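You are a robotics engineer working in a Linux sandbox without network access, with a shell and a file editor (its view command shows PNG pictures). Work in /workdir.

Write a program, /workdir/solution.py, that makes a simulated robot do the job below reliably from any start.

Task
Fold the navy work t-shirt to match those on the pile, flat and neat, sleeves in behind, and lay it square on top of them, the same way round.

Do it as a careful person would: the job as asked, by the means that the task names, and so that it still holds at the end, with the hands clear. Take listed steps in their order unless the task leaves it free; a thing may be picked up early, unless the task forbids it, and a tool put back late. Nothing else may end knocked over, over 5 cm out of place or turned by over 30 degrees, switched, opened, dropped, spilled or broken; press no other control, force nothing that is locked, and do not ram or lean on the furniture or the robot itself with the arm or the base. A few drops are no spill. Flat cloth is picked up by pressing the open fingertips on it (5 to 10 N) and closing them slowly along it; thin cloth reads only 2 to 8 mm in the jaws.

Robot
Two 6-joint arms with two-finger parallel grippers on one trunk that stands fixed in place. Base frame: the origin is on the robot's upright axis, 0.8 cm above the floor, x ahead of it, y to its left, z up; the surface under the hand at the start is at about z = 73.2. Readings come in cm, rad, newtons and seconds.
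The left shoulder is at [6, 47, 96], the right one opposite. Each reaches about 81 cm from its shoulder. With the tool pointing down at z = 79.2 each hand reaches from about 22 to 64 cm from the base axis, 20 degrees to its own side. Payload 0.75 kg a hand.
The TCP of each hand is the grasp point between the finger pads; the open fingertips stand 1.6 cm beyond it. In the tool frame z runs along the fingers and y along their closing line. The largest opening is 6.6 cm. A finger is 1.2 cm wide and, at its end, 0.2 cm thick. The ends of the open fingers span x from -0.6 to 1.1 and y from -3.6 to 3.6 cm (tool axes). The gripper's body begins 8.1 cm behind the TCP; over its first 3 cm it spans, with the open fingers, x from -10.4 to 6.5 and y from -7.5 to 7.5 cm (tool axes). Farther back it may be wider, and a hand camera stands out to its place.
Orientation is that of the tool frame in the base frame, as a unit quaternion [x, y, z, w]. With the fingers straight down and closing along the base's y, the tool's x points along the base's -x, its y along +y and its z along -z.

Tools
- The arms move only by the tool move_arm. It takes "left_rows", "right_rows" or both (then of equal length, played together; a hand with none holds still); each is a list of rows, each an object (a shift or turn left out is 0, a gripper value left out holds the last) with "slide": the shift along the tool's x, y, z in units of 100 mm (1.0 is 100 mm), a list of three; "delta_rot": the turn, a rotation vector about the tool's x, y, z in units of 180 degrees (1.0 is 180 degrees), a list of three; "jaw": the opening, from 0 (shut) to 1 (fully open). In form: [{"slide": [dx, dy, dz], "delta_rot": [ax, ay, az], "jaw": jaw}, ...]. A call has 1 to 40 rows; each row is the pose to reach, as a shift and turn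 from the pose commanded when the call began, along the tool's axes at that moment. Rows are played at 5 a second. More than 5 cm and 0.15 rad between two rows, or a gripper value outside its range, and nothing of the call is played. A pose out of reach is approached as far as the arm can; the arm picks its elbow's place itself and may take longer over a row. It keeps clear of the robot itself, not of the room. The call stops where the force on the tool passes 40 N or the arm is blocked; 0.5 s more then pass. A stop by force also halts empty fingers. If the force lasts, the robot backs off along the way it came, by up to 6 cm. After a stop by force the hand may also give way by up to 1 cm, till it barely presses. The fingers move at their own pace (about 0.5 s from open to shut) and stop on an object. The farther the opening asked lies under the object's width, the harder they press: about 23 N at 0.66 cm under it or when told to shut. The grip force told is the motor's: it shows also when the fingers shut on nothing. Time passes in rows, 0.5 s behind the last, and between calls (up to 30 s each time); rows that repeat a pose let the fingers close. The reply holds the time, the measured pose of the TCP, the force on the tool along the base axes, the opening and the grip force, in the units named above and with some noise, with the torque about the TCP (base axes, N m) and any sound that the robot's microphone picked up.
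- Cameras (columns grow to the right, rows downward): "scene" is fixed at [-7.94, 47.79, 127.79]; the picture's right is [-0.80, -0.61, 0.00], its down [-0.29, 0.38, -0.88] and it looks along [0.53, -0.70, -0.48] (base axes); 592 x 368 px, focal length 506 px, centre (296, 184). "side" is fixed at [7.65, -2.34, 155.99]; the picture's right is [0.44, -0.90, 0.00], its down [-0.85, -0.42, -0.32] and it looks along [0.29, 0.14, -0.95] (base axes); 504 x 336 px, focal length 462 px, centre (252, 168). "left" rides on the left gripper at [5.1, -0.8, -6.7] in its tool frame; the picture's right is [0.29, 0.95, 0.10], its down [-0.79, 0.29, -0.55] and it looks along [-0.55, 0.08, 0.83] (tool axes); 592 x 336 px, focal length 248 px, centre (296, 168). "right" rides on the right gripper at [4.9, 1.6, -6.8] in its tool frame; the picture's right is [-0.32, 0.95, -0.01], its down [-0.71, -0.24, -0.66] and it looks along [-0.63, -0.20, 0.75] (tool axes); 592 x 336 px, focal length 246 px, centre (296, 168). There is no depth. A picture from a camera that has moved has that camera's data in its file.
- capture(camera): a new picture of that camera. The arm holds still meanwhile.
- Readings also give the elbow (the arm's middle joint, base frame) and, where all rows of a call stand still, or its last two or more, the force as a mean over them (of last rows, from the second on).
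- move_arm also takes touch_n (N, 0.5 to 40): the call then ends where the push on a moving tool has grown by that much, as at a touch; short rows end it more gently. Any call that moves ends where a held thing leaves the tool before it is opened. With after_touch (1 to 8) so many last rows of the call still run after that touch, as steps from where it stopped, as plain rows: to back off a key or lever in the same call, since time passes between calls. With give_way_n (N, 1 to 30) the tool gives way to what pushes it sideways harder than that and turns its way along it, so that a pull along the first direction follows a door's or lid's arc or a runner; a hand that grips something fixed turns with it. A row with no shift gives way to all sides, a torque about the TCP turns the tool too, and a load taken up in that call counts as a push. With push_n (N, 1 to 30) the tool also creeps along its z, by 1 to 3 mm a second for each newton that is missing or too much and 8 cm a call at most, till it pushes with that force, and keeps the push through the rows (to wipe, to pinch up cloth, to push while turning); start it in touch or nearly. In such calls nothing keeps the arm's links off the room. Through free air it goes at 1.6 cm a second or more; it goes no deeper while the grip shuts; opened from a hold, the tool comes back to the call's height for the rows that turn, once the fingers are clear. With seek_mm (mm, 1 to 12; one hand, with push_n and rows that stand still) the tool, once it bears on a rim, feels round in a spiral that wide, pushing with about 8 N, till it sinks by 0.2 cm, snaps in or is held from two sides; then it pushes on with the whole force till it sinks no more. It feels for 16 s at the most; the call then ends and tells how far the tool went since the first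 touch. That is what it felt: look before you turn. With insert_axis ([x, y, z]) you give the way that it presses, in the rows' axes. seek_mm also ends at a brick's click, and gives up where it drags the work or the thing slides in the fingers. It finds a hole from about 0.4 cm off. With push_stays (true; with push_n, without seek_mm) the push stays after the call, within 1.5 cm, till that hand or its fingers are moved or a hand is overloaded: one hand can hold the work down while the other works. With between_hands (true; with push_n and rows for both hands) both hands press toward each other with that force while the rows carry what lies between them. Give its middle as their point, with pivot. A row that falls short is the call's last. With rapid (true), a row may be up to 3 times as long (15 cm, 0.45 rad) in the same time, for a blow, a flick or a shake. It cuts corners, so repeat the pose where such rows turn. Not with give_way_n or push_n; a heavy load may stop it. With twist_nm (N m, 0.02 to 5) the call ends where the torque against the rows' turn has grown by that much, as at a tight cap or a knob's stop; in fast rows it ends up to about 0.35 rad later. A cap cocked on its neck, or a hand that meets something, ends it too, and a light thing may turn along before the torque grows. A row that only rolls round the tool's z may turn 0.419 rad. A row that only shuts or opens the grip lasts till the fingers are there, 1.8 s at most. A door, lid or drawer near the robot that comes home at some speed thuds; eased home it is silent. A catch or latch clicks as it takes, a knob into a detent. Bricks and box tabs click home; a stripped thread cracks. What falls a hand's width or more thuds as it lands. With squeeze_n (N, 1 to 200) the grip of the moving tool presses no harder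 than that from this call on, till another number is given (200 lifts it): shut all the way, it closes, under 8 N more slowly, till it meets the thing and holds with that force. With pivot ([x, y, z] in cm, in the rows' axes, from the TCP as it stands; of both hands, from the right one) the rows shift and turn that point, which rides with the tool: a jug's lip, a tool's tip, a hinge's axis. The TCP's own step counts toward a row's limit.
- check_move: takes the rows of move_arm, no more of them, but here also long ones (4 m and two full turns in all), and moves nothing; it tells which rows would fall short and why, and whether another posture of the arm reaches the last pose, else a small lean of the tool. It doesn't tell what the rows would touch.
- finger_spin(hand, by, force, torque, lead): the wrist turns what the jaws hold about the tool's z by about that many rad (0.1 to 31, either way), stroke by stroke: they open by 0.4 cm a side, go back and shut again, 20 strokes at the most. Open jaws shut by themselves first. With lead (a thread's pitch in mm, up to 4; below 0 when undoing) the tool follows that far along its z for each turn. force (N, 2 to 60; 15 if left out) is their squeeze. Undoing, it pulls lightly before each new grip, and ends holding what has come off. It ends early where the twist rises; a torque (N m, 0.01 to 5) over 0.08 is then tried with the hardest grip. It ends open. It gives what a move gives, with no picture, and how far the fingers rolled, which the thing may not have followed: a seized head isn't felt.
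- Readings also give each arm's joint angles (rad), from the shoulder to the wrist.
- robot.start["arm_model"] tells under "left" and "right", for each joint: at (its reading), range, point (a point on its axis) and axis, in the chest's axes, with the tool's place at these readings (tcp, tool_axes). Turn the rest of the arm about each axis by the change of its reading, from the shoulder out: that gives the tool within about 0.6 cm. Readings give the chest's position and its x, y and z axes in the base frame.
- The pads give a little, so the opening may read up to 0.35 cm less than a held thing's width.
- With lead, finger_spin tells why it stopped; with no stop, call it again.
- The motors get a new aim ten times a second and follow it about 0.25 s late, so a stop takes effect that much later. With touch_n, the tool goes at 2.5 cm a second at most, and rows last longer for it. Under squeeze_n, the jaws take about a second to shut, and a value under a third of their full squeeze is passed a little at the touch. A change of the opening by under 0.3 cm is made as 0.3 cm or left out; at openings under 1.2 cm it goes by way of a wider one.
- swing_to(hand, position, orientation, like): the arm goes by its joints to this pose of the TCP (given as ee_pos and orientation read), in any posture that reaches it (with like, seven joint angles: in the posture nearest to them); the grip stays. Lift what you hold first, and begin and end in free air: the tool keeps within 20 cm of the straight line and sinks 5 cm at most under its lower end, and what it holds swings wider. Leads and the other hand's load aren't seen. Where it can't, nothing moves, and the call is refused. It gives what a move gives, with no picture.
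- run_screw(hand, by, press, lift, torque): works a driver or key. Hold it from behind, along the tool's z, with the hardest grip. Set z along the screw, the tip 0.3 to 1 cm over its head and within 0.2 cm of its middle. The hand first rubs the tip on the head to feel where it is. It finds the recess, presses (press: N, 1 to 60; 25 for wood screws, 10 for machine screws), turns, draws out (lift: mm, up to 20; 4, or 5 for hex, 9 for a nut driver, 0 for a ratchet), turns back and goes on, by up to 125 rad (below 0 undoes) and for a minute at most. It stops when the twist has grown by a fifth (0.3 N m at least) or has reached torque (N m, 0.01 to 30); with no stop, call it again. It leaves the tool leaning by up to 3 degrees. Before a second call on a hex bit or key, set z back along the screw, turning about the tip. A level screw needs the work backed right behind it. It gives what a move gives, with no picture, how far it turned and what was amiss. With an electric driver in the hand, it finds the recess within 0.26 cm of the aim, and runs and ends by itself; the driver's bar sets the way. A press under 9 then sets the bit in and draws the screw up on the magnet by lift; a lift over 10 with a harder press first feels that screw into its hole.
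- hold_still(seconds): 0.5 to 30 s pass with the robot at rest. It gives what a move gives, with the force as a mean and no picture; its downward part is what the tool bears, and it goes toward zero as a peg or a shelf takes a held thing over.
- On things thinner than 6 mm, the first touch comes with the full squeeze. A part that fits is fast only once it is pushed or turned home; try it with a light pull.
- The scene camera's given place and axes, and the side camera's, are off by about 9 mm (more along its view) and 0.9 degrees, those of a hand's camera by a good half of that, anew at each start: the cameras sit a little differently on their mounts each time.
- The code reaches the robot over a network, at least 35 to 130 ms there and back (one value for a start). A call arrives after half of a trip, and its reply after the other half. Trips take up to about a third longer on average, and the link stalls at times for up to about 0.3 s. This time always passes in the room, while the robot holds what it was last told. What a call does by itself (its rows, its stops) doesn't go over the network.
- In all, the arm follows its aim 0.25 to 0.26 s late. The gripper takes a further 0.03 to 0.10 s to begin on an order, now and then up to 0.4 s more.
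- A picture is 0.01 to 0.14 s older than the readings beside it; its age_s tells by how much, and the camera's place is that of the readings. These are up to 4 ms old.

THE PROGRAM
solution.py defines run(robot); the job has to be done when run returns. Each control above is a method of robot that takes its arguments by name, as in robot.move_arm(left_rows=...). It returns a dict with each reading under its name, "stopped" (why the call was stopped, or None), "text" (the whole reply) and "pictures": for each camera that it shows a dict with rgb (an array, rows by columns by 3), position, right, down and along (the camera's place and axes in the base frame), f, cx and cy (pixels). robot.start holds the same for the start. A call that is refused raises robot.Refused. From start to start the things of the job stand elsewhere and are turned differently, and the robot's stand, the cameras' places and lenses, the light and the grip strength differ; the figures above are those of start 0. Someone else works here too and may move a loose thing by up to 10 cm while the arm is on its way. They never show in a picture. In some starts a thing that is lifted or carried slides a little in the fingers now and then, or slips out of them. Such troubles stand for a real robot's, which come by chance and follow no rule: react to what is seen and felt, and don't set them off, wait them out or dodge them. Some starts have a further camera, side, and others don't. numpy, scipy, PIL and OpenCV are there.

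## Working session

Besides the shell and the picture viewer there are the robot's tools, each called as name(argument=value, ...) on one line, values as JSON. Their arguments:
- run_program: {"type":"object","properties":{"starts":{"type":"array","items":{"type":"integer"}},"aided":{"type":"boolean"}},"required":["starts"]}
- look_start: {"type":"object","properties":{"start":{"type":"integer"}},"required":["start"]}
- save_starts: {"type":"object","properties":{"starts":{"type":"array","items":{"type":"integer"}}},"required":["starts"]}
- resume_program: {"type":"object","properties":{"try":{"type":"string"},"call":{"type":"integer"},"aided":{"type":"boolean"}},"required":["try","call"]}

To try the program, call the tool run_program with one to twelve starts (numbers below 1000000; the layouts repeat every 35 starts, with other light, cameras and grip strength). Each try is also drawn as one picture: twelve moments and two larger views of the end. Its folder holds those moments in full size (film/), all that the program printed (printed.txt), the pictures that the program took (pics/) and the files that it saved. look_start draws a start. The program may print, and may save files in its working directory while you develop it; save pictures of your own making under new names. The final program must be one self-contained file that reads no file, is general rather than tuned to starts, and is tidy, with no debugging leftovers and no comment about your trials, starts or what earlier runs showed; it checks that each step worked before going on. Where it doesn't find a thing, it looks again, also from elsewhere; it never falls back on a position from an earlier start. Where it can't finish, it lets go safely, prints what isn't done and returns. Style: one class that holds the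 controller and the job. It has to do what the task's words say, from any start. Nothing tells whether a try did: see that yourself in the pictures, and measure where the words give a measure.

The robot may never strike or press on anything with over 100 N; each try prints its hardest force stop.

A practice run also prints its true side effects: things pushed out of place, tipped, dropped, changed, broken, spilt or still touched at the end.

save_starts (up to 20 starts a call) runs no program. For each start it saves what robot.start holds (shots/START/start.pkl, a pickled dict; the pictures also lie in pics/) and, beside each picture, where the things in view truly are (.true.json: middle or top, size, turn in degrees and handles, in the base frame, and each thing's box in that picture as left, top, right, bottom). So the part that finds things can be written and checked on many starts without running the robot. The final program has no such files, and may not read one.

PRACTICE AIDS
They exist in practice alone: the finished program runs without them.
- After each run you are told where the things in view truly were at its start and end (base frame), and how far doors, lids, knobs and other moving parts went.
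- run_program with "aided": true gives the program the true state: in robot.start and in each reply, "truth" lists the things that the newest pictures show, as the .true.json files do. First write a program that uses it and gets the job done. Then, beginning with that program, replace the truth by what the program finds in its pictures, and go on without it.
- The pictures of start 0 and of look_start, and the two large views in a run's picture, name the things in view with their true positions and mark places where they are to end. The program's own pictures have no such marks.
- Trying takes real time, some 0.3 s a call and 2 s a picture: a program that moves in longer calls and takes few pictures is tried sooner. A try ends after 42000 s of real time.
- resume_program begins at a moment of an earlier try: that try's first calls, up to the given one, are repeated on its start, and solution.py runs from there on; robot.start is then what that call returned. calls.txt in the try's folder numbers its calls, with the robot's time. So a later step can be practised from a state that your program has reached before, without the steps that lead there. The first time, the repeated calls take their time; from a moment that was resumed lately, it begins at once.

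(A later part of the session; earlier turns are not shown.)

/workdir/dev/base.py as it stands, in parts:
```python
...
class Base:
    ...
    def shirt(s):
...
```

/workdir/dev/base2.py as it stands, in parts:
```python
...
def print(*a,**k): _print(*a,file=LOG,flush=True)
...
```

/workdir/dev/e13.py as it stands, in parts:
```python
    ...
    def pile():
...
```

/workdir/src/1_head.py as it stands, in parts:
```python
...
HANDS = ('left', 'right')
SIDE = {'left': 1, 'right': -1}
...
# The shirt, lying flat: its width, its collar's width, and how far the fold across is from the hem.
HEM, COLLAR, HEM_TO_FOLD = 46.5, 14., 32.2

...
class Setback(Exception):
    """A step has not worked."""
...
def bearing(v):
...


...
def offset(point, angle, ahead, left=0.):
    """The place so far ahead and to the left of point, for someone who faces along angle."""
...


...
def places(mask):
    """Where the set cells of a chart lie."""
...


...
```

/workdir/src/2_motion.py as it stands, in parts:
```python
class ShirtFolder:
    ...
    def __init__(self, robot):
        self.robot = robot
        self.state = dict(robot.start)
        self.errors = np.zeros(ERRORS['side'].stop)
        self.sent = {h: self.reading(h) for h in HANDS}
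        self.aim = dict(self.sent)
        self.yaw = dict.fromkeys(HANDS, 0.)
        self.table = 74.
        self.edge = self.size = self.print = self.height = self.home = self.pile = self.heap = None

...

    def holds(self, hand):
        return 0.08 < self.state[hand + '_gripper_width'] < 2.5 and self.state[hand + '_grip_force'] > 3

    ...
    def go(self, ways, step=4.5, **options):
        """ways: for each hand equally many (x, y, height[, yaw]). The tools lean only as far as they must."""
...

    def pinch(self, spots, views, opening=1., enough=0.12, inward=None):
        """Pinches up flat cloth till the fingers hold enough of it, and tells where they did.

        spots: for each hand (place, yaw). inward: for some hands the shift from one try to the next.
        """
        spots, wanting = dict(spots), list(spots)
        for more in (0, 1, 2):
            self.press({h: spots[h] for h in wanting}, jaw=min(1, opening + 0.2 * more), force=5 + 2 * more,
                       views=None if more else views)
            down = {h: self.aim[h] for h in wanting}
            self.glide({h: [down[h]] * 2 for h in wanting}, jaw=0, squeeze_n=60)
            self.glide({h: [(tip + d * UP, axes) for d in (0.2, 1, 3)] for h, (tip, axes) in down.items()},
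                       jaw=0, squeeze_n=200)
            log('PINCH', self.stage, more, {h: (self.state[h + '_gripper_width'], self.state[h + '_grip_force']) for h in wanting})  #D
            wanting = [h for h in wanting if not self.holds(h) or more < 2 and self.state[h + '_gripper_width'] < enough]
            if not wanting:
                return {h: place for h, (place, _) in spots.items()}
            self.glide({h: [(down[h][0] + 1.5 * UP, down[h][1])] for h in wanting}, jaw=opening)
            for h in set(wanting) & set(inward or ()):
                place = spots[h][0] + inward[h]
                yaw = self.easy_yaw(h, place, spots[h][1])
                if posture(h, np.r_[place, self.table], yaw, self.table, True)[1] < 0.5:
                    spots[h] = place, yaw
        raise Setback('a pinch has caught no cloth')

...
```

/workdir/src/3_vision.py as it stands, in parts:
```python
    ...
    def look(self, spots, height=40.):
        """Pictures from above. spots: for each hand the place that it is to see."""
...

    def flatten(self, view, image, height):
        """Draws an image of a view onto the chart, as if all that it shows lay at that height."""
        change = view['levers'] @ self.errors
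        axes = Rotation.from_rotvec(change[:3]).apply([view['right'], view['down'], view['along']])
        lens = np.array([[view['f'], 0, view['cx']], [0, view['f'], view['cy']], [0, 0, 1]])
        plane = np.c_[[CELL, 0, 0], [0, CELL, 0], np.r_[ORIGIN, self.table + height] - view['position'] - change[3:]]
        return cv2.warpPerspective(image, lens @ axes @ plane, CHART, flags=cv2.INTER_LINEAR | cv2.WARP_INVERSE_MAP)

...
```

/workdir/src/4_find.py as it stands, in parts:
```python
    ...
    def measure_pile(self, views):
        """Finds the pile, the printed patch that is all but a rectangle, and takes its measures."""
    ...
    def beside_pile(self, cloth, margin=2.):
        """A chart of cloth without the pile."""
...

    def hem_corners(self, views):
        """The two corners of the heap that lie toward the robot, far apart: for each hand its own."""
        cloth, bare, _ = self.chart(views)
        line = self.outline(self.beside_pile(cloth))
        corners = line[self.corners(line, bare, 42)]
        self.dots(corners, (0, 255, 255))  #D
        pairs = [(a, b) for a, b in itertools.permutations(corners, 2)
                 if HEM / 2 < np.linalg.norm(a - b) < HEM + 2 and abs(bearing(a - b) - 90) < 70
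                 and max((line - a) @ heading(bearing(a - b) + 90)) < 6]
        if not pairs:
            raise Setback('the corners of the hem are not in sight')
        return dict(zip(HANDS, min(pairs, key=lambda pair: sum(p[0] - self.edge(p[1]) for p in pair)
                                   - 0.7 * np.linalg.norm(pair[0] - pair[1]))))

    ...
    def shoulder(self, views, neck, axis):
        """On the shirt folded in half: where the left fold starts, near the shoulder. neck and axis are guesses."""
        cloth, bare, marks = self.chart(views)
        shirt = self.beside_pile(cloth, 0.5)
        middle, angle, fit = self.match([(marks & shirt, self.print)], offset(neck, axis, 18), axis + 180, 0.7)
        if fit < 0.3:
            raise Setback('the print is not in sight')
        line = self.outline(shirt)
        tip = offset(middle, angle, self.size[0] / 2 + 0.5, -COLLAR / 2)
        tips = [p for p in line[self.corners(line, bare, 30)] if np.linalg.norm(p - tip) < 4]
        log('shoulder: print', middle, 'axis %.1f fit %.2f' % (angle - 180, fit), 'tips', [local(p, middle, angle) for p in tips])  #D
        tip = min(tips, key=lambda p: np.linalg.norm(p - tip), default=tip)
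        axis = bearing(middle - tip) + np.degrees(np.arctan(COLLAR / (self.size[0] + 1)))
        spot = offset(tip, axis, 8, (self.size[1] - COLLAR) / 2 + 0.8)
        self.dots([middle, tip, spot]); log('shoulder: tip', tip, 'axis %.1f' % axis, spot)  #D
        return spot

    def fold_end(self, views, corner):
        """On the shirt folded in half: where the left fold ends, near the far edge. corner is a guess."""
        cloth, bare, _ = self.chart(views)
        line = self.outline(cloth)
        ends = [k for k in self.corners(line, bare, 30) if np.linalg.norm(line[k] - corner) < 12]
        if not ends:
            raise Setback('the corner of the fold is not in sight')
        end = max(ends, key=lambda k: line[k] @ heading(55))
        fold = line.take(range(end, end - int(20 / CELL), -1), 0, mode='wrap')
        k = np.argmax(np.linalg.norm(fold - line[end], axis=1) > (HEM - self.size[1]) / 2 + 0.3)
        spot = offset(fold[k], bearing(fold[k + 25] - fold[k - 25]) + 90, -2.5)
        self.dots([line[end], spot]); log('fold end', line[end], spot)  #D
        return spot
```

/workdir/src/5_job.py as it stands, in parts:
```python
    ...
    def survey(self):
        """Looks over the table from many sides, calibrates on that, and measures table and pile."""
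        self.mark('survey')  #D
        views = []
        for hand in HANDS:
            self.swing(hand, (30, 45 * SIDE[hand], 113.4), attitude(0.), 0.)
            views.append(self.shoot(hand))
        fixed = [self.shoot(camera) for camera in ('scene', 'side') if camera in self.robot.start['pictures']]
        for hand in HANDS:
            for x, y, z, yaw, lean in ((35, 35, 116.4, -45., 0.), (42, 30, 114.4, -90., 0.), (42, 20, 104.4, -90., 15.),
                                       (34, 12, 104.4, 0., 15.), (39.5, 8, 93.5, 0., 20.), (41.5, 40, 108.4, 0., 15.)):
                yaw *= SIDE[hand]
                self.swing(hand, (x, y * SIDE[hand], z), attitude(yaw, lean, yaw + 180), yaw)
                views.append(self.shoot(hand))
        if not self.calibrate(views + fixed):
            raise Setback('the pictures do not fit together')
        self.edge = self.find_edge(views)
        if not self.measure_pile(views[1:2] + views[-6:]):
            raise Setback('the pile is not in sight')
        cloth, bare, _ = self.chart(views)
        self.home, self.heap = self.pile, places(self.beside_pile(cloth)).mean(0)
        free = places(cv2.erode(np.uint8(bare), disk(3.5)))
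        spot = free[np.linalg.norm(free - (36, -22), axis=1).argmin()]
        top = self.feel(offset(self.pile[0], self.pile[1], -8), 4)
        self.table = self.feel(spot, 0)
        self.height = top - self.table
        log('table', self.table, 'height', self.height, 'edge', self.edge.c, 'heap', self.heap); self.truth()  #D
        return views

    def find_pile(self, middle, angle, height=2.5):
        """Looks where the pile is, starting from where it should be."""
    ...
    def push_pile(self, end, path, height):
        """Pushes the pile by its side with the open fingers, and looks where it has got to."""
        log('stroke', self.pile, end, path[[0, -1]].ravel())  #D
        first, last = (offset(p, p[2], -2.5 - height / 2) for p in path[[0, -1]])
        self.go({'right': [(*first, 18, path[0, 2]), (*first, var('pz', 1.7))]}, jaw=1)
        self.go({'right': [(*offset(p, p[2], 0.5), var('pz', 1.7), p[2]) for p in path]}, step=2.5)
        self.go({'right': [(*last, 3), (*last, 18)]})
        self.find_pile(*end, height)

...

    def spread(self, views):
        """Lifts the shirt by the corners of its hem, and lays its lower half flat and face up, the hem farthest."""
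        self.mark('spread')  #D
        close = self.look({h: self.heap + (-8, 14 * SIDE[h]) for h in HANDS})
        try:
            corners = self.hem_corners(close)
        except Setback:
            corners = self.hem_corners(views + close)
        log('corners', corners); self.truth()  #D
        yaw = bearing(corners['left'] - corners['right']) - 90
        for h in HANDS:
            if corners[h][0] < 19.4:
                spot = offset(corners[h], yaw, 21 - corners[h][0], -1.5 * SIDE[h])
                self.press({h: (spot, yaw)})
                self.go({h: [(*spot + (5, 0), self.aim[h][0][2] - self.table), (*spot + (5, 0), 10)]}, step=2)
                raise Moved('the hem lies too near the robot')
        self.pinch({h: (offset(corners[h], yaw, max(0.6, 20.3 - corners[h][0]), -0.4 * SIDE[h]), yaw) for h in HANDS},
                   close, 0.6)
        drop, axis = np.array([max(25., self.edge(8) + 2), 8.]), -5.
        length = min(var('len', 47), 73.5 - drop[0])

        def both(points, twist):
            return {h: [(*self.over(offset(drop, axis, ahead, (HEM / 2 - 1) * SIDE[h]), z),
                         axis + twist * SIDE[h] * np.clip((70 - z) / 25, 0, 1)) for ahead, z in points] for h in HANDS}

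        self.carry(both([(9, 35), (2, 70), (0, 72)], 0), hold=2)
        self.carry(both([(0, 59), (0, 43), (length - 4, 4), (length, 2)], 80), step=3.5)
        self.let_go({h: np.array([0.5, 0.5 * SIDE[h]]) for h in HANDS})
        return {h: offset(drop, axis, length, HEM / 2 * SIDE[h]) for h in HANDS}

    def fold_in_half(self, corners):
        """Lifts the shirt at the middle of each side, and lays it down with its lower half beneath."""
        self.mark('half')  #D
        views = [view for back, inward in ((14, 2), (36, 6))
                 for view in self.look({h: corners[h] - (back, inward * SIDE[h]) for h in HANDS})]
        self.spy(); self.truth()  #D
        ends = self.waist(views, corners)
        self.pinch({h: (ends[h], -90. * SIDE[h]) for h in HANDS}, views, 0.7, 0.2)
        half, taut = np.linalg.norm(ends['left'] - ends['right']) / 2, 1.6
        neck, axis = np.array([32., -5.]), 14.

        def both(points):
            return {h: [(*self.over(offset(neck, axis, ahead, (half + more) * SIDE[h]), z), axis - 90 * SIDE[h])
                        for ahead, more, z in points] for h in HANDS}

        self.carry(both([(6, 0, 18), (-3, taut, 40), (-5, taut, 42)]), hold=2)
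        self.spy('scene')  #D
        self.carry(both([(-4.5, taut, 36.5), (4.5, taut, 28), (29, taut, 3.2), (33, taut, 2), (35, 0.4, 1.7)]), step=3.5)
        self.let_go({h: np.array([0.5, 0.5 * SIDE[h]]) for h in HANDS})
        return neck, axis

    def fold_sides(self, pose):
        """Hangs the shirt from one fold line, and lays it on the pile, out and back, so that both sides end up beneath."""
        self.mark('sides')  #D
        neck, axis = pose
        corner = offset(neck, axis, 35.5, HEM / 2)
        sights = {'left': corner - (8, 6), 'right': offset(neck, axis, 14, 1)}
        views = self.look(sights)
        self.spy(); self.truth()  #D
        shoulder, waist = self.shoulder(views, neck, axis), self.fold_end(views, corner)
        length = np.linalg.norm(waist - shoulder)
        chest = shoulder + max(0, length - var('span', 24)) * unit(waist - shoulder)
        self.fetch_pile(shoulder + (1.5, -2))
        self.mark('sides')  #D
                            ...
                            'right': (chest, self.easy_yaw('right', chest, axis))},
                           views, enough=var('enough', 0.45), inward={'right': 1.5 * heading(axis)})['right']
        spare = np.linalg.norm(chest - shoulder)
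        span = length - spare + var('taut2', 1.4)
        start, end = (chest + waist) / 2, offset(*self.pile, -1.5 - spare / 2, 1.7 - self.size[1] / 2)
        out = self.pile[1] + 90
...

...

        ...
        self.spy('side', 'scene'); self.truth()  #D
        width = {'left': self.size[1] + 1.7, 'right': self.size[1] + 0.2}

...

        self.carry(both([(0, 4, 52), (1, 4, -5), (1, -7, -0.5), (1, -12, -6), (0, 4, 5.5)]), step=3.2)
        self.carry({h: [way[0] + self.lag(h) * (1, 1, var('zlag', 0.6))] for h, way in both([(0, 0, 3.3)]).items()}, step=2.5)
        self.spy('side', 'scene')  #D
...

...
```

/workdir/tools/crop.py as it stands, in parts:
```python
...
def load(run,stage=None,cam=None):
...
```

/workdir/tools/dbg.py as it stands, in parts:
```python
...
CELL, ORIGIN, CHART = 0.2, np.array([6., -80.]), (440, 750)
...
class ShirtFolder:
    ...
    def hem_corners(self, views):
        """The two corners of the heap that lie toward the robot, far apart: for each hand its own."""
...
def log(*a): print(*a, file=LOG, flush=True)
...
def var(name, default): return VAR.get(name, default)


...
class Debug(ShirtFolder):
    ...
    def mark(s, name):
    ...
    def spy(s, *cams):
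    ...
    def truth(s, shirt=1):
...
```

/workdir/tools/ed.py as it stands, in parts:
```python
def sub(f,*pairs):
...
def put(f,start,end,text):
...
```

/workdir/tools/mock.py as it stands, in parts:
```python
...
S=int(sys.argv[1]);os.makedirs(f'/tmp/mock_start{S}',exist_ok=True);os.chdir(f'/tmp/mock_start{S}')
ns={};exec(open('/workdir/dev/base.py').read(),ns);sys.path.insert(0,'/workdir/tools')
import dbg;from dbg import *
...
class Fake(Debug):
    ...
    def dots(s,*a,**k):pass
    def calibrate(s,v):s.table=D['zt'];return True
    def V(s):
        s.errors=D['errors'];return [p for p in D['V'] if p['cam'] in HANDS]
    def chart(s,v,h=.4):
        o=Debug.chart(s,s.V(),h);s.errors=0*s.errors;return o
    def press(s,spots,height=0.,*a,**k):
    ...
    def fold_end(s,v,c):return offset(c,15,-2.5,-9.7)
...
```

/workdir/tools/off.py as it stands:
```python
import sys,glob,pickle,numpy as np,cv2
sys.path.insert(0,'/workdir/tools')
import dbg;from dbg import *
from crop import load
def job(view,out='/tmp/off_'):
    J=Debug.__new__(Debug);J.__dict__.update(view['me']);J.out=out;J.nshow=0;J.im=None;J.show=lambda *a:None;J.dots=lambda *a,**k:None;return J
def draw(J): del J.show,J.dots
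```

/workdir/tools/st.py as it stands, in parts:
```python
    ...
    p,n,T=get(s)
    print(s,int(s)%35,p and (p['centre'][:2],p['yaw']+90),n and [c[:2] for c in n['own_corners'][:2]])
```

View /workdir/view/a.png

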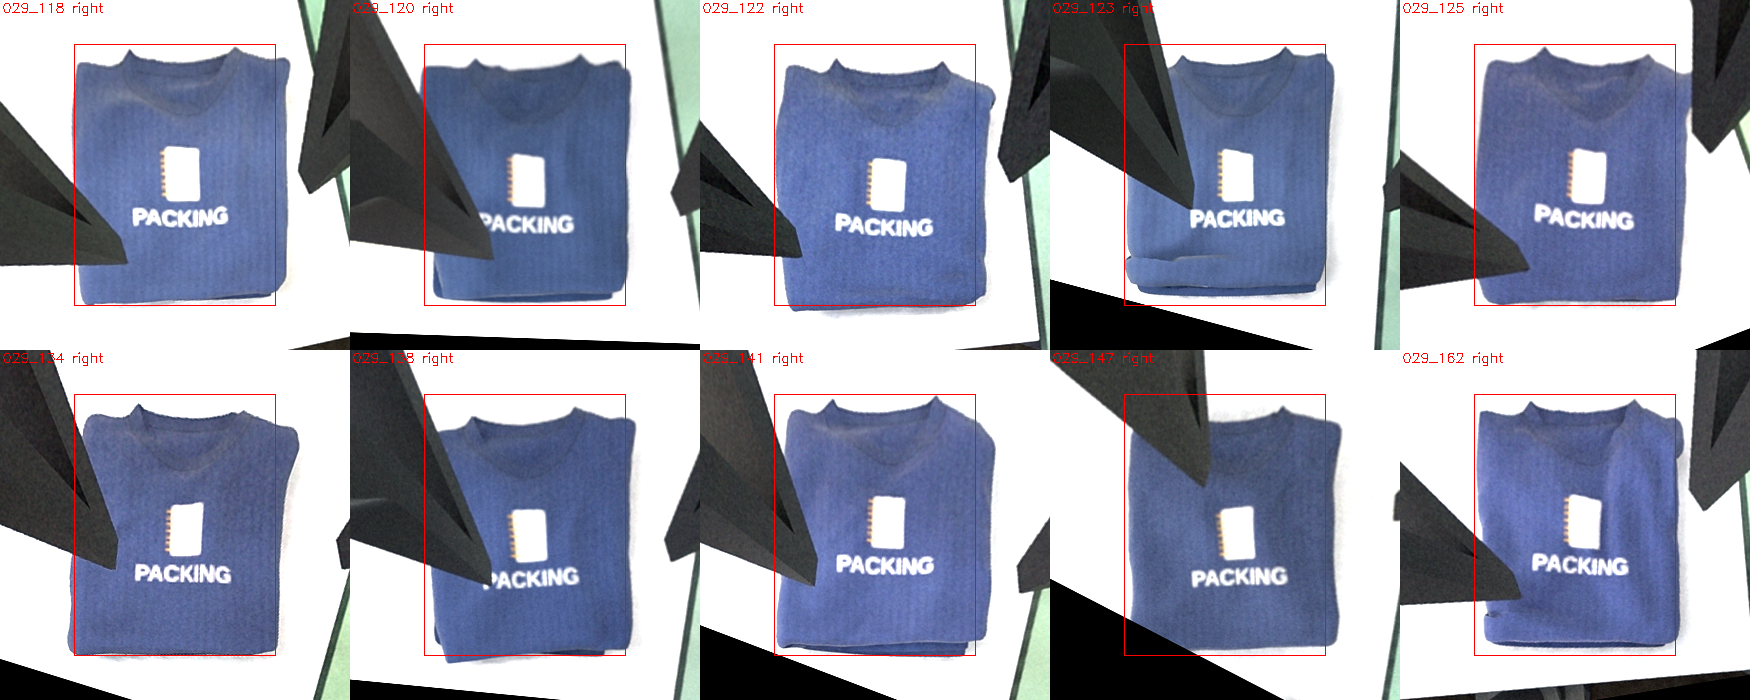

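```bash
cd /workdir && cat > /tmp/hc.py <<'E'
import sys,glob;sys.path.insert(0,'tools')
from off import *
dbg.log=lambda *a:None
for d in sorted(glob.glob('runs/02[6-9]_start*')):
    V=load(d[5:],'spread',['left','right'])[:2]
    if len(V)<2: continue
    J=job(V[0]);t=np.array(V[1]['things']['navy']['own_corners'])[:2,:2]
    if not callable(J.edge): continue
    o=[]
    for mode in (0,1):
        if mode:
            c0=J.chart
            def ch(views,height=0.4):
                cloth,bare,m=c0(views,height);y,x=np.indices(bare.shape)*CELL+ORIGIN[::-1,None,None]
                return cloth,bare|(x<J.edge(y)+0.5),m
            J.chart=ch
        try: c=J.hem_corners(V);o.append(max(np.linalg.norm(c['right']-t[0]),np.linalg.norm(c['left']-t[1])))
        except Setback: o.append(99)
    if max(o)>1.3: print(d[5:],np.round(o,1),t[:,0])
E
python3 /tmp/hc.py
```

```text
026_start2 [99.  1.] [17.5 19.6]
026_start26 [1.3 1.3] [27.3 21.4]
026_start9 [1.3 1.3] [34.5 22.4]
027_start2 [99.   0.8] [17.5 19.6]
028_start107 [99.  1.] [17.5 19.6]
029_start107 [99.  1.] [17.5 19.6]
029_start124 [99.   0.2] [33.6 17. ]
```

```bash
cd /workdir && cat > /tmp/e.py <<'E'
import sys;sys.path.insert(0,'/workdir/tools')
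from ed import *
sub('1_head.py','46.5, 14., 32.2','46.5, 14., 31.4')
sub('2_motion.py',
"self.home = self.pile = self.heap = None","self.home = self.pile = None",
"< 2.5 and self.state[hand + '_grip_force'] > 3","< 1.2 and self.state[hand + '_grip_force'] > force",
"def holds(self, hand):\n        return 0.08 <","def holds(self, hand, width=0.08, force=1.5):\n        return width <",
"opening=1., enough=0.12, inward=None):","opening, enough, inward=None):",
"spots: for each hand (place, yaw). inward: for some hands the shift from one try to the next.",
"spots: for each hand (place, yaw). enough: the least (width, force) of a good hold.\n        inward: for some hands the shift from one try to the next.",
"if not self.holds(h) or more < 2 and self.state[h + '_gripper_width'] < enough]","if not (self.holds(h, *enough) if more < 2 else self.holds(h))]")
sub('3_vision.py','''    def flatten(self''','''    def search(self, find, *sights):
        """Looks at these spots, and then from elsewhere, till find has what it seeks. Gives the views and its result."""
        views = []
        for ahead, out in ((0, 0), (-8, 6), (7, -6)):
            for spots in sights:
                views += self.look({h: np.add(spot, (ahead, out * SIDE[h])) for h, spot in spots.items()})
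            try:
                return views, find(views)
            except Setback as trouble:
                failure = trouble
                log('SEARCH', trouble)  #D
        raise failure

    def flatten(self''')
sub('4_find.py',
'''            return True
        return False

    @staticmethod
    def match''','''            return
        raise Setback('the pile is not in sight')

    @staticmethod
    def match''',
'''        corners = line[self.corners(line, bare, 42)]
''','''        x, y = places(np.ones_like(bare)).T
        corners = line[self.corners(line, bare | (x < self.edge(y) + 0.5).reshape(bare.shape), 42)]
''',
"(self.size[1] - COLLAR) / 2 + 0.8)","(self.size[1] - COLLAR) / 2 + 0.5)",
"(HEM - self.size[1]) / 2 + 0.3)","(HEM - self.size[1]) / 2 + 0.9)",
"+ 90, -2.5)","+ 90, -var('win', 2.5))")
sub('5_job.py',
'''calibrates on that, and measures table and pile."""''','''calibrates on that, measures table and pile, and finds the shirt."""''',
'''        if not self.measure_pile(views[1:2] + views[-6:]):
            raise Setback('the pile is not in sight')
        cloth, bare, _ = self.chart(views)
        self.home, self.heap = self.pile, places(self.beside_pile(cloth)).mean(0)
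''','''        if abs(self.edge.deriv()(0)) > 0.4:
            raise Setback('the table stands so far askew that the hands cannot lay the shirt out on it')
        try:
            self.measure_pile(views[1:2] + views[-6:])
        except Setback:
            self.search(self.measure_pile, {'right': (42, -42)}, {'right': (56, -42)})
        self.home = self.pile
        cloth, bare, _ = self.chart(views)
''',
", 'heap', self.heap)",")",
'''        return views

    def find_pile''','''        return places(self.beside_pile(cloth)).mean(0)

    def find_pile''',
"(*first, var('pz', 1.7))","(*first, 1.7)","var('pz', 1.7), p[2])","1.7, p[2])")
put('5_job.py',"    def spread(","        def both(points, twist)",'''    def find_hem(self, heap):
        """The corners of the hem, and the views that show them. A corner too near the robot is first drawn out."""
        sights = {h: heap + (-8, 14 * SIDE[h]) for h in HANDS}
        views, corners = self.search(self.hem_corners, sights)
        for h in HANDS:
            if corners[h][0] < 19.4:
                log('corners', corners); self.truth()  #D
                spot, way = np.array([20.7, corners[h][1] - 1.2 * SIDE[h]]), np.array([3.8, 6. * SIDE[h]])
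                self.press({h: (spot, 0.)}, views=views)
                self.go({h: [(*spot + way, self.aim[h][0][2] - self.table), (*spot + way, 10)]}, step=2)
                drawn = corners[h] + way
                views, corners = self.search(self.hem_corners, sights)
                if np.linalg.norm(corners[h] - drawn) > 4.5:
                    corners[h] = drawn
        log('corners', corners); self.truth()  #D
        return views, corners

    def spread(self, heap):
        """Lifts the shirt by the corners of its hem, and lays its lower half flat and face up, the hem farthest."""
        self.mark('spread')  #D
        views, corners = self.find_hem(heap)
        yaw = bearing(corners['left'] - corners['right']) - 90
        self.pinch({h: (offset(corners[h], yaw, max(0.6, 20.3 - corners[h][0]), -0.4 * SIDE[h]), yaw) for h in HANDS},
                   views, 0.6, (0.12, 12))
        drop, axis = np.array([max(25., self.edge(8) + 2), 8.]), -5.
        length = min(47, 73.5 - drop[0])

''')
sub('5_job.py',"(0, 43), (length - 4, 4)","(0, length + 0.5), (length - 4, 4)",
'''        views = [view for back, inward in ((14, 2), (36, 6))
                 for view in self.look({h: corners[h] - (back, inward * SIDE[h]) for h in HANDS})]
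        self.spy(); self.truth()  #D
        ends = self.waist(views, corners)
        self.pinch({h: (ends[h], -90. * SIDE[h]) for h in HANDS}, views, 0.7, 0.2)
''','''        sights = [{h: corners[h] - (back, inward * SIDE[h]) for h in HANDS} for back, inward in ((14, 2), (36, 6))]
        views, ends = self.search(lambda seen: self.waist(seen, corners), *sights)
        self.spy(); self.truth()  #D
        self.pinch({h: (ends[h], -90. * SIDE[h]) for h in HANDS}, views, 0.7, (0.2, 1.5))
''',
'''        views = self.look(sights)
        self.spy(); self.truth()  #D
        shoulder, waist = self.shoulder(views, neck, axis), self.fold_end(views, corner)
''','''        shoulder, waist = self.search(lambda seen: (self.shoulder(seen, neck, axis), self.fold_end(seen, corner)), sights)[1]
        self.spy(); self.truth()  #D
''',
"max(0, length - var('span', 24))","np.clip(2 * (length + var('win', 2.5) - 28.3), 0, 3)",
'''        views = self.look(sights)
        waist = self.fold_end(views, corner)
''','''        views, waist = self.search(lambda seen: self.fold_end(seen, corner), sights)
''',
"views, enough=var('enough', 0.45), inward=","views, 1., (0.45, 1.5), inward=",
"var('taut2', 1.4)","1.4",
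"-1.5 - spare / 2, 1.7 - self.size[1] / 2)","var('win', 2.5) / 2 - 2.4 - spare / 2, 2.8 - self.size[1] / 2)",
"self.size[1] + 1.7, 'right': self.size[1] + 0.2}","self.size[1] + 0.8, 'right': self.size[1] - 0.6}",
"var('zlag', 0.6)","0.6")
E
python3 /tmp/e.py && echo '{"220":{"win":3.2},"292":{"win":3.2},"159":{"win":3.2},"203":{"win":3.2},"352":{"win":3.2}}' > src/var.json && tools/build.sh && tools/mk.sh 2 11; cat tools/mock.py | head -60
```

```text
# 2 cost 84;stroke 44 -46 0 43 -34 -20 43 -59 90 37 -46 69 ;cost 48;stroke 43 -34 -20 46 -22 -54 36 -45 69 34 -27 35;stroke 46 -22 -54 51 -28 -35 31 -10 -54 34 -22 -35;stroke 51 -28 -35 44 -46 0 55 -14 -125 40 -33 -90 ;
done t= 179.2
# 11 cost 77;stroke 45 -42 -1 44 -30 -29 43 -55 88 35 -40 60;cost 37;stroke 44 -30 -29 46 -22 -58 33 -39 60 32 -25 32 ;stroke 46 -22 -58 50 -30 -29 34 -8 -58 33 -23 -29;stroke 50 -30 -29 45 -42 -1 51 -15 -119 40 -28 -91;
done t= 167.9
# kinematic dry run with faked perception: python3 tools/mock.py START
import sys,os,pickle,numpy as np,glob,json
from scipy.spatial.transform import Rotation as Rot
S=int(sys.argv[1]);os.makedirs(f'/tmp/mock_start{S}',exist_ok=True);os.chdir(f'/tmp/mock_start{S}')
ns={};exec(open('/workdir/dev/base.py').read(),ns);sys.path.insert(0,'/workdir/tools')
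import dbg;from dbg import *
D=pickle.load(open(f'/tmp/new{S}.pkl','rb'))
class Refused(Exception):pass
class Robot:
    Refused=Refused
    def __init__(s):
        s.start=D['start'];s.p={h:np.array(s.start[h+'_ee_pos']) for h in HANDS};s.R={h:Rot.from_quat(s.start[h+'_orientation']).as_matrix() for h in s.p};s.w={h:6.6 for h in s.p};s.t=0;s.floor=0;s.q={}
    def reply(s):
        r=dict(stopped=None,text='',time_s=s.t,pictures={})
        for h in s.p:
            r[h+'_ee_pos']=s.p[h].tolist();r[h+'_orientation']=Rot.from_matrix(s.R[h]).as_quat().tolist()
            r[h+'_force']=[0,0,max(0,20*(D['zt']+s.floor+0.6-s.p[h][2]-1.6*s.R[h][2,2]))];r[h+'_gripper_width']=s.w[h];r[h+'_grip_force']=20*(s.w[h]<0.6)
        return r
    def swing_to(s,hand,position,orientation,**k):
        s.p[hand]=np.array(position);s.R[hand]=Rot.from_quat(orientation).as_matrix();s.t+=1.5;s.q.pop(hand,0)
        if not ns['ok'](hand,s.p[hand],s.R[hand]):print('swing unreachable',hand,position)
        return s.reply()
    def capture(s,camera): return dict(pictures={camera:s.start['pictures'][camera]})
    def hold_still(s,seconds): s.t+=seconds;return s.reply()
    def move_arm(s,left_rows=None,right_rows=None,**k):
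        assert not(left_rows and right_rows) or len(left_rows)==len(right_rows)
        B={h:(s.p[h],s.R[h]) for h in HANDS};n=len(left_rows or right_rows);assert 1<=n<=40;gap=99
        for i in range(n):
            for h,rows in(('left',left_rows),('right',right_rows)):
                if not rows:continue
                r=rows[i];p0,R0=B[h];p=p0+R0@np.array(r.get('slide',[0,0,0]))*10;R=R0@Rot.from_rotvec(np.array(r.get('delta_rot',[0,0,0]))*np.pi).as_matrix()
                m=3 if k.get('rapid') else 1
                assert np.linalg.norm(p-s.p[h])<=5*m,('step',h,p,s.p[h])
                assert Rot.from_matrix(R@s.R[h].T).magnitude()<=0.15*m,'turn'
                q,d=ns['ik'](h,p,R)
                if q is None or abs(q).max()>3.0 or q[1]>1.21 or q[-2]>2.18:print(J.stage,'limit',h,p.round(1),q,d)
                elif h in s.q and abs(q-s.q[h]).max()>0.5:print(J.stage,'jump',h,p.round(1),s.q[h],q)
                if q is not None:s.q[h]=q
                s.p[h],s.R[h]=p,R
                if 'jaw' in r:s.w[h]=max(0.5,6.6*r['jaw'])
            a,b=[s.p[h]+(np.vstack([HULL,[[8,0,-8],[0,0,0]]])+[0,0,TIP])@s.R[h].T for h in HANDS];g=np.linalg.norm(a[:,None]-b,axis=2)
            if g.min()<gap: gap=g.min();where=(i,n,np.unravel_index(g.argmin(),g.shape)[0].item(),np.unravel_index(g.argmin(),g.shape)[1].item(),*[(s.p[h].round(),s.R[h][:,2].round(1)) for h in HANDS])
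        if gap<4:print(J.stage,'hands close',round(gap,1),str(where).replace('array',''))
        s.t+=0.5+0.2*n
        return s.reply()
R=Robot()
class Fake(Debug):
    def keep(s,*a):pass
    def show(s,*a):pass
    def dots(s,*a,**k):pass
    def calibrate(s,v):s.table=D['zt'];return True
    def V(s):
        s.errors=D['errors'];return [p for p in D['V'] if p['cam'] in HANDS]
    def chart(s,v,h=.4):
        o=Debug.chart(s,s.V(),h);s.errors=0*s.errors;return o
    def press(s,spots,height=0.,*a,**k):
        R.floor=height if height>2 else 0;return Debug.press(s,spots,height,*a,**k)
    def match_pile(s,v,m,a,h=0):return np.array(m),a,1
    def shoulder(s,v,n,a):return offset(n,a,8.3,15)
    def fold_end(s,v,c):return offset(c,15,-2.5,-9.7)
```

run_program(starts=[215,220,256,292,84,159,94,203,276,352,54,49])

```text
start 215: the program ran to its end; ended at 227 s after 157 calls; force stops 0; side effects: none; picture: runs/038_start215/film.png
truly, at the start (base frame, cm): navy work t-shirt middle [38.4, 1.9, 74.8], its own corners (two of the hem, then the upper outer ends) [[22.6, -9.8, 73.2], [26.7, 19.6, 73.5], [50.0, 23.3, 73.5], [36.9, -17.1, 75.5]], the middle of its top edge [52.1, 2.8, 73.9], 31% lying open; folded work t-shirt middle [47.2, -46.2, 76.0], turned -97.0 degrees; folded work t-shirt middle [47.5, -47.0, 73.9], turned -99.0 degrees
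truly, at the end (base frame, cm): navy work t-shirt middle [42.2, -43.9, 78.4], its own corners (two of the hem, then the upper outer ends) [[49.6, -43.3, 77.3], [53.8, -50.7, 77.8], [52.6, -43.4, 77.1], [46.5, -44.4, 77.0]], the middle of its top edge [61.0, -47.3, 77.1], 30% lying open; folded work t-shirt middle [44.5, -44.0, 76.0], turned -98.0 degrees; folded work t-shirt middle [45.6, -44.9, 73.9], turned -101.0 degrees
The shirt is not neatly folded on the pile: it does not lie square on the pile.

start 220: the program ran to its end; ended at 219 s after 155 calls; force stops 0; side effects: none; picture: runs/038_start220/film.png
truly, at the start (base frame, cm): navy work t-shirt middle [38.0, 1.0, 75.2], its own corners (two of the hem, then the upper outer ends) [[20.6, -8.1, 73.6], [29.1, 20.3, 73.9], [52.7, 20.4, 73.9], [33.6, -17.5, 75.9]], the middle of its top edge [51.6, -0.2, 74.3], 31% lying open; folded work t-shirt middle [43.2, -44.3, 76.4], turned -94.0 degrees; folded work t-shirt middle [43.7, -45.5, 74.4], turned -96.0 degrees
truly, at the end (base frame, cm): navy work t-shirt middle [41.2, -43.4, 78.9], its own corners (two of the hem, then the upper outer ends) [[50.4, -45.3, 77.5], [53.5, -50.1, 77.9], [50.4, -42.3, 78.9], [50.4, -44.6, 77.5]], the middle of its top edge [59.6, -43.8, 77.6], 29% lying open; folded work t-shirt middle [43.5, -43.2, 76.4], turned -92.0 degrees; folded work t-shirt middle [43.8, -44.2, 74.4], turned -95.0 degrees; punch comb middle [47.7, 62.3, 77.0], turned -91.0 degrees
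The shirt is not neatly folded on the pile: it does not lie square on the pile.

start 256: the program ran to its end; ended at 203 s after 143 calls; force stops 0; side effects: none; picture: runs/038_start256/film.png
truly, at the start (base frame, cm): navy work t-shirt middle [52.1, 7.8, 76.4], its own corners (two of the hem, then the upper outer ends) [[40.1, -7.8, 74.8], [36.1, 21.6, 75.1], [57.6, 31.4, 75.1], [55.8, -10.9, 77.1]], the middle of its top edge [65.1, 12.3, 75.5], 32% lying open
truly, at the end (base frame, cm): navy work t-shirt middle [60.1, -38.2, 79.8], its own corners (two of the hem, then the upper outer ends) [[71.2, -36.1, 80.0], [72.4, -44.4, 78.7], [68.5, -35.9, 79.3], [66.3, -39.5, 78.7]], the middle of its top edge [78.7, -40.2, 78.8], 29% lying open; folded work t-shirt middle [61.4, -38.7, 77.6], turned -95.0 degrees; folded work t-shirt middle [62.7, -39.8, 75.6], turned -96.0 degrees

start 292: the program ran to its end; ended at 263 s after 167 calls; force stops 0; side effects: none; picture: runs/038_start292/film.png
truly, at the start (base frame, cm): navy work t-shirt middle [41.7, 0.4, 75.0], its own corners (two of the hem, then the upper outer ends) [[32.4, -17.0, 73.4], [23.7, 11.4, 73.7], [43.1, 24.6, 73.7], [48.4, -17.5, 75.7]], the middle of its top edge [53.7, 6.9, 74.1], 32% lying open; folded work t-shirt middle [46.7, -46.5, 76.2], turned -65.0 degrees; folded work t-shirt middle [47.2, -47.5, 74.1], turned -68.0 degrees
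truly, at the end (base frame, cm): navy work t-shirt middle [44.8, -46.8, 78.7], its own corners (two of the hem, then the upper outer ends) [[57.1, -40.5, 77.3], [61.3, -46.5, 77.6], [43.8, -44.5, 78.8], [51.8, -45.9, 77.3]], the middle of its top edge [57.8, -40.8, 79.0], 26% lying open; folded work t-shirt middle [45.8, -45.6, 76.2], turned -62.0 degrees; folded work t-shirt middle [46.1, -47.0, 74.1], turned -65.0 degrees

start 84: the program ran to its end; ended at 222 s after 149 calls; force stops 0; side effects: none; picture: runs/038_start84/film.png
truly, at the start (base frame, cm): navy work t-shirt middle [43.5, 10.1, 74.9], its own corners (two of the hem, then the upper outer ends) [[25.8, 1.6, 73.3], [35.4, 29.7, 73.6], [58.9, 28.9, 73.6], [38.5, -8.3, 75.6]], the middle of its top edge [57.1, 8.4, 74.0], 32% lying open
truly, at the end (base frame, cm): navy work t-shirt middle [50.3, -36.5, 78.4], its own corners (two of the hem, then the upper outer ends) [[63.7, -31.1, 77.4], [66.4, -39.9, 77.2], [56.6, -32.7, 78.9], [57.6, -38.7, 77.2]], the middle of its top edge [66.6, -34.3, 77.5], 27% lying open; folded work t-shirt middle [51.8, -36.0, 76.1], turned -87.0 degrees; folded work t-shirt middle [52.0, -36.3, 74.1], turned -88.0 degrees

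start 159: the program ran to its end; ended at 210 s after 139 calls; force stops 0; side effects: none; picture: runs/038_start159/film.png
truly, at the start (base frame, cm): navy work t-shirt middle [46.3, 1.0, 74.8], its own corners (two of the hem, then the upper outer ends) [[29.9, -9.8, 73.3], [35.6, 19.3, 73.5], [59.0, 21.7, 73.5], [43.7, -17.9, 75.5]], the middle of its top edge [60.0, 1.2, 73.9], 32% lying open; folded work t-shirt middle [43.7, -46.5, 76.0], turned -104.0 degrees; folded work t-shirt middle [43.9, -47.7, 74.0], turned -107.0 degrees
truly, at the end (base frame, cm): navy work t-shirt middle [40.2, -48.0, 78.3], its own corners (two of the hem, then the upper outer ends) [[52.0, -48.5, 77.2], [53.5, -56.9, 77.2], [48.2, -47.5, 77.6], [41.9, -51.7, 77.1]], the middle of its top edge [58.3, -51.1, 77.2], 29% lying open; folded work t-shirt middle [41.9, -48.6, 76.0], turned -104.0 degrees; folded work t-shirt middle [42.4, -49.9, 74.0], turned -107.0 degrees

start 94: the program ran to its end; ended at 113 s after 113 calls; force stops 0; side effects: none; picture: runs/038_start94/film.png
truly, at the start (base frame, cm): navy work t-shirt middle [49.0, 5.7, 74.9], its own corners (two of the hem, then the upper outer ends) [[32.1, -4.3, 73.4], [39.3, 24.5, 73.6], [62.8, 25.7, 73.6], [45.5, -13.0, 75.6]], the middle of its top edge [62.7, 5.1, 74.0], 32% lying open
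truly, at the end (base frame, cm): navy work t-shirt middle [37.7, 4.9, 71.4], its own corners (two of the hem, then the upper outer ends) [[69.9, -19.3, 75.5], [74.0, 27.0, 73.5], [19.8, 29.5, 68.9], [21.6, -24.7, 64.6]], the middle of its top edge [22.6, 6.8, 55.6], 74% lying open; folded work t-shirt middle [48.6, -47.2, 76.1], turned -98.0 degrees; folded work t-shirt middle [48.9, -48.3, 74.1], turned -100.0 degrees
The shirt is not neatly folded on the pile: the shirt keeps being moved.

start 203: the program ran to its end; ended at 245 s after 156 calls; force stops 0; side effects: none; picture: runs/038_start203/film.png
truly, at the start (base frame, cm): navy work t-shirt middle [36.9, -2.1, 76.6], its own corners (two of the hem, then the upper outer ends) [[23.7, -16.6, 75.0], [21.9, 13.0, 75.3], [44.1, 21.1, 75.3], [39.1, -21.0, 77.3]], the middle of its top edge [50.1, 1.5, 75.7], 31% lying open; folded work t-shirt middle [43.0, -41.8, 77.8], turned -70.0 degrees; folded work t-shirt middle [43.4, -42.9, 75.7], turned -73.0 degrees
truly, at the end (base frame, cm): navy work t-shirt middle [42.4, -43.1, 79.9], its own corners (two of the hem, then the upper outer ends) [[53.3, -35.6, 78.9], [60.7, -45.7, 78.9], [48.2, -38.9, 79.6], [48.3, -45.9, 78.9]], the middle of its top edge [58.5, -37.0, 79.1], 28% lying open; folded work t-shirt middle [43.8, -42.5, 77.8], turned -75.0 degrees; folded work t-shirt middle [44.1, -43.4, 75.7], turned -77.0 degrees

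start 276: the program ran to its end; ended at 225 s after 156 calls; force stops 0; side effects: none; picture: runs/038_start276/film.png
truly, at the start (base frame, cm): navy work t-shirt middle [35.6, 12.7, 74.8], its own corners (two of the hem, then the upper outer ends) [[25.5, -4.2, 73.3], [18.1, 24.6, 73.6], [38.2, 36.8, 73.6], [41.4, -5.5, 75.6]], the middle of its top edge [47.9, 18.7, 74.0], 32% lying open; folded work t-shirt middle [43.7, -32.9, 76.1], turned -92.0 degrees; folded work t-shirt middle [44.3, -34.0, 74.0], turned -95.0 degrees
truly, at the end (base frame, cm): navy work t-shirt middle [42.4, -35.4, 78.4], its own corners (two of the hem, then the upper outer ends) [[52.6, -34.9, 77.2], [56.4, -41.9, 77.2], [50.5, -34.5, 78.4], [48.1, -39.2, 77.1]], the middle of its top edge [59.8, -35.2, 77.2], 28% lying open; folded work t-shirt middle [45.0, -35.3, 76.1], turned -95.0 degrees; folded work t-shirt middle [45.3, -36.8, 74.0], turned -97.0 degrees

start 352: the program ran to its end; ended at 204 s after 144 calls; force stops 0; side effects: none; picture: runs/038_start352/film.png
truly, at the start (base frame, cm): navy work t-shirt middle [41.8, 16.7, 75.2], its own corners (two of the hem, then the upper outer ends) [[26.9, 3.9, 73.6], [29.0, 33.5, 73.9], [51.9, 38.8, 73.9], [41.6, -2.4, 75.9]], the middle of its top edge [55.4, 18.5, 74.3], 32% lying open; folded work t-shirt middle [54.0, -35.8, 76.4], turned -88.0 degrees; folded work t-shirt middle [54.6, -36.8, 74.4], turned -91.0 degrees
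truly, at the end (base frame, cm): navy work t-shirt middle [51.7, -34.8, 78.7], its own corners (two of the hem, then the upper outer ends) [[59.2, -36.4, 77.5], [66.7, -41.8, 77.8], [59.9, -32.4, 78.8], [56.2, -36.8, 77.5]], the middle of its top edge [71.1, -33.8, 77.5], 28% lying open; folded work t-shirt middle [53.7, -38.3, 76.4], turned -79.0 degrees; folded work t-shirt middle [55.7, -36.2, 74.4], turned -88.0 degrees

start 54: the program ran to its end; ended at 28 s after 39 calls; force stops 0; side effects: none; picture: runs/038_start54/film.png
truly, at the start (base frame, cm): navy work t-shirt middle [37.5, 18.7, 75.4], its own corners (two of the hem, then the upper outer ends) [[33.6, -0.6, 73.8], [17.0, 24.0, 74.1], [31.9, 42.3, 74.1], [49.1, 3.5, 76.1]], the middle of its top edge [47.1, 28.5, 74.5], 32% lying open; folded work t-shirt middle [69.3, -16.8, 76.6], turned -59.0 degrees; folded work t-shirt middle [70.3, -17.5, 74.6], turned -62.0 degrees
truly, at the end (base frame, cm): navy work t-shirt middle [37.5, 18.7, 75.4], its own corners (two of the hem, then the upper outer ends) [[33.6, -0.6, 73.8], [17.0, 24.0, 74.1], [31.9, 42.3, 74.1], [49.1, 3.5, 76.1]], the middle of its top edge [47.1, 28.5, 74.5], 32% lying open
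The shirt is not neatly folded on the pile: the table stands so far askew that the hands cannot lay the shirt out on it.

start 49: the program ran to its end; ended at 29 s after 39 calls; force stops 0; side effects: none; picture: runs/038_start49/film.png
truly, at the start (base frame, cm): navy work t-shirt middle [37.9, -23.6, 76.3], its own corners (two of the hem, then the upper outer ends) [[19.4, -17.1, 74.7], [46.0, -4.0, 75.0], [62.1, -21.2, 75.0], [21.3, -33.0, 77.0]], the middle of its top edge [46.3, -34.4, 75.4], 32% lying open; folded work t-shirt middle [11.1, -58.8, 77.3], turned -131.0 degrees; folded work t-shirt middle [11.4, -59.0, 75.5], turned -134.0 degrees
truly, at the end (base frame, cm): navy work t-shirt middle [37.9, -23.6, 76.3], its own corners (two of the hem, then the upper outer ends) [[19.4, -17.1, 74.7], [46.0, -4.0, 75.0], [62.1, -21.2, 75.0], [21.3, -33.0, 77.0]], the middle of its top edge [46.3, -34.4, 75.4], 32% lying open
The shirt is not neatly folded on the pile: the table stands so far askew that the hands cannot lay the shirt out on it.
```

```bash
cd /workdir && cp -r src old/src_038 && python3 - <<'E'
import re
s=open('tools/crop.py').read();print(s)
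E
for s in 215 220 256 292 84 159 94 203 276 352; do echo "# $s $(grep -h '^VAR' runs/038_start$s/log.txt)"; grep -h '^PINCH\|^span\|^inspect\|^SEARCH\|^TROUBLE\|^table\|^moved [a-z]* [1-9]' runs/038_start$s/log.txt | tr -d "'{}:" | sed 's/left //; s/right //; s/\([0-9]\.[0-9][0-9]\)[0-9]*/\1/g; s/PINCH //' | tr '\n' ';'; echo; done
```

```text
# crop.py x0 x1 y0 y1 z res cols  RUN:STAGE:CAM[:index] ...   top view of single calibrated views -> view/a.png
import sys,glob,pickle,cv2,numpy as np
sys.path.insert(0,'/workdir/tools')
from scipy.spatial.transform import Rotation
def load(run,stage=None,cam=None):
    out=[];pics={}
    for f in sorted(glob.glob(f'/workdir/runs/{run}/pics/*.png')):
        if not f.split('/')[-1].startswith('000'):pics.setdefault(f[:-4].split('_')[-1],[]).append(f)
    cnt={}
    for f in sorted(glob.glob(f'/workdir/runs/{run}/v/*.pkl')):
        d=pickle.load(open(f,'rb'));v=d['view'];c=v['cam'];i=cnt.get(c,0);cnt[c]=i+1
        if (stage in(None,v['stage'])) and (cam is None or c in cam):
            v['file']=pics[c][i];v['rgb']=cv2.imread(pics[c][i])[...,::-1].copy();v['me']=d['me'];out.append(v)
    return out
def top(v,x0,x1,y0,y1,z,res):
    me=v['me'];ch=v['levers']@me['errors'];ax=Rotation.from_rotvec(ch[:3]).apply([v['right'],v['down'],v['along']])
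    K=np.array([[v['f'],0,v['cx']],[0,v['f'],v['cy']],[0,0,1]])
    P=np.c_[[0,-1/res,0],[-1/res,0,0],np.r_[x1,y1,me['table']+z]-v['position']-ch[3:]]
    im=cv2.warpPerspective(v['rgb'],K@ax@P,(int((y1-y0)*res),int((x1-x0)*res)),flags=cv2.INTER_CUBIC|cv2.WARP_INVERSE_MAP)
    return np.uint8(np.clip(im[...,::-1]*(330/np.percentile(v['rgb'].reshape(-1,3),90,axis=0)[::-1]),0,255)).copy()
def grid(ims,cols,out='/workdir/view/a.png'):
    while len(ims)%cols:ims.append(0*ims[0])
    cv2.imwrite(out,np.vstack([np.hstack(ims[i:i+cols]) for i in range(0,len(ims),cols)]))
if __name__=='__main__':
    a=list(map(float,sys.argv[1:7]));ims=[]
    for s in sys.argv[8:]:
        r,st,c,*i=s.split(':');V=load(r.replace('_','_start'),st,[c])
        if not V:continue
        im=top(V[int(i[0]) if i else 0],*a);cv2.putText(im,r,(2,12),0,0.45,(0,0,255),1);ims.append(im)
    grid(ims,int(sys.argv[7]))

# 215 VAR {}
table 73.12 height 3.45 edge [ 0.  16.6];spread 0 (0.21, 33.5), (0.19, 33.1);half 0 (0.32, 33.0), (0.61, 3.5);span 26.86 27.36 axis 17.78;sides 0 (0.63, 17.6), (0.5, 32.5);inspect beyond 4.1 fit 0.67 angle 0.6 [0.8  0.62];TROUBLE it does not lie square on the pile;
# 220 VAR {'win': 3.2}
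table 73.28 height 3.61 edge [ 0.  17.2];spread 0 (0.26, 23.7), (0.2, 23.5);half 0 (0.39, 23.7), (0.35, 24.0);span 27.28 27.69 axis 22.01;sides 0 (0.72, 14.2), (0.52, 24.0);inspect beyond 3.9 fit 0.72 angle -1.2 [0.54 1.07];TROUBLE it does not lie square on the pile;
# 256 VAR {}
table 74.31 height 3.57 edge [ 0.05 29.5 ];spread 0 (0.23, 22.1), (0.23, 22.1);half 0 (0.39, 21.7), (0.35, 22.5);span 27.60 28.23 axis 17.87;sides 0 (0.66, 14.3), (0.62, 13.4);inspect beyond 1.6 fit 0.76 angle -2.9 [0.59 0.56];
# 292 VAR {'win': 3.2}
table 73.46 height 3.41 edge [-0.02 18.03];spread 0 (0.0, 26.1), (0.15, 33.1);spread 1 (0.0, 25.9);spread 2 (0.34, 5.7);half 0 (0.34, 32.9), (0.57, 4.3);span 19.94 20.32 axis 6.26;sides 0 (0.57, 23.0), (0.53, 32.7);inspect beyond 2.0 fit 0.79 angle 1.3 [-2.78  0.7 ];
# 84 VAR {}
table 73.04 height 3.50 edge [ 0.04 17.8 ];spread 0 (0.22, 24.3), (0.17, 24.1);half 0 (0.34, 24.0), (0.39, 6.9);span 24.55 24.69 axis 17.13;sides 0 (0.7, 15.9), (0.67, 9.5);inspect beyond 1.3 fit 0.81 angle 1.4 [-0.63  0.95];
# 159 VAR {'win': 3.2}
table 73.20 height 3.53 edge [ 0.09 19.8 ];spread 0 (0.23, 33.0), (0.21, 33.1);half 0 (0.32, 33.2), (0.4, 9.3);span 24.61 25.21 axis 17.66;sides 0 (0.61, 24.9), (0.61, 21.7);inspect beyond 1.4 fit 0.60 angle 4.9 [-0.35  1.19];
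# 94 VAR {}
table 72.66 height 3.63 edge [ 0.  22.8];spread 0 (0.22, 19.6), (0.25, 6.1);spread 1 (0.22, 19.9);moved 914 depth 4.8;moved 906 depth 4.7;moved 860 depth 4.7;moved 916 depth 4.8;TROUBLE the shirt keeps being moved;
# 203 VAR {'win': 3.2}
table 74.75 height 3.60 edge [ 0.01 17.33];spread 0 (0.2, 33.4), (0.17, 32.6);half 0 (0.44, 10.3), (0.37, 13.4);span 22.96 23.32 axis 24.86;sides 0 (0.54, 33.3), (0.58, 21.9);inspect beyond 1.5 fit 0.60 angle 6.1 [-0.49  2.59];
# 276 VAR {}
table 72.93 height 3.79 edge [-0.   16.88];spread 0 (0.27, 32.8), (0.2, 33.1);half 0 (0.4, 9.3), (0.45, 4.1);span 25.75 25.81 axis 22.84;sides 0 (0.68, 22.3), (0.46, 20.3);inspect beyond 1.5 fit 0.73 angle 1.1 [-0.07  1.13];
# 352 VAR {'win': 3.2}
table 73.45 height 3.47 edge [-0.05 22.  ];spread 0 (0.2, 22.8), (0.17, 23.0);half 0 (0.4, 23.1), (0.4, 23.1);span 25.22 25.86 axis 15.65;sides 0 (0.66, 14.7), (0.49, 23.3);inspect beyond 2.1 fit 0.84 angle -1.6 [0.09 1.07];
```

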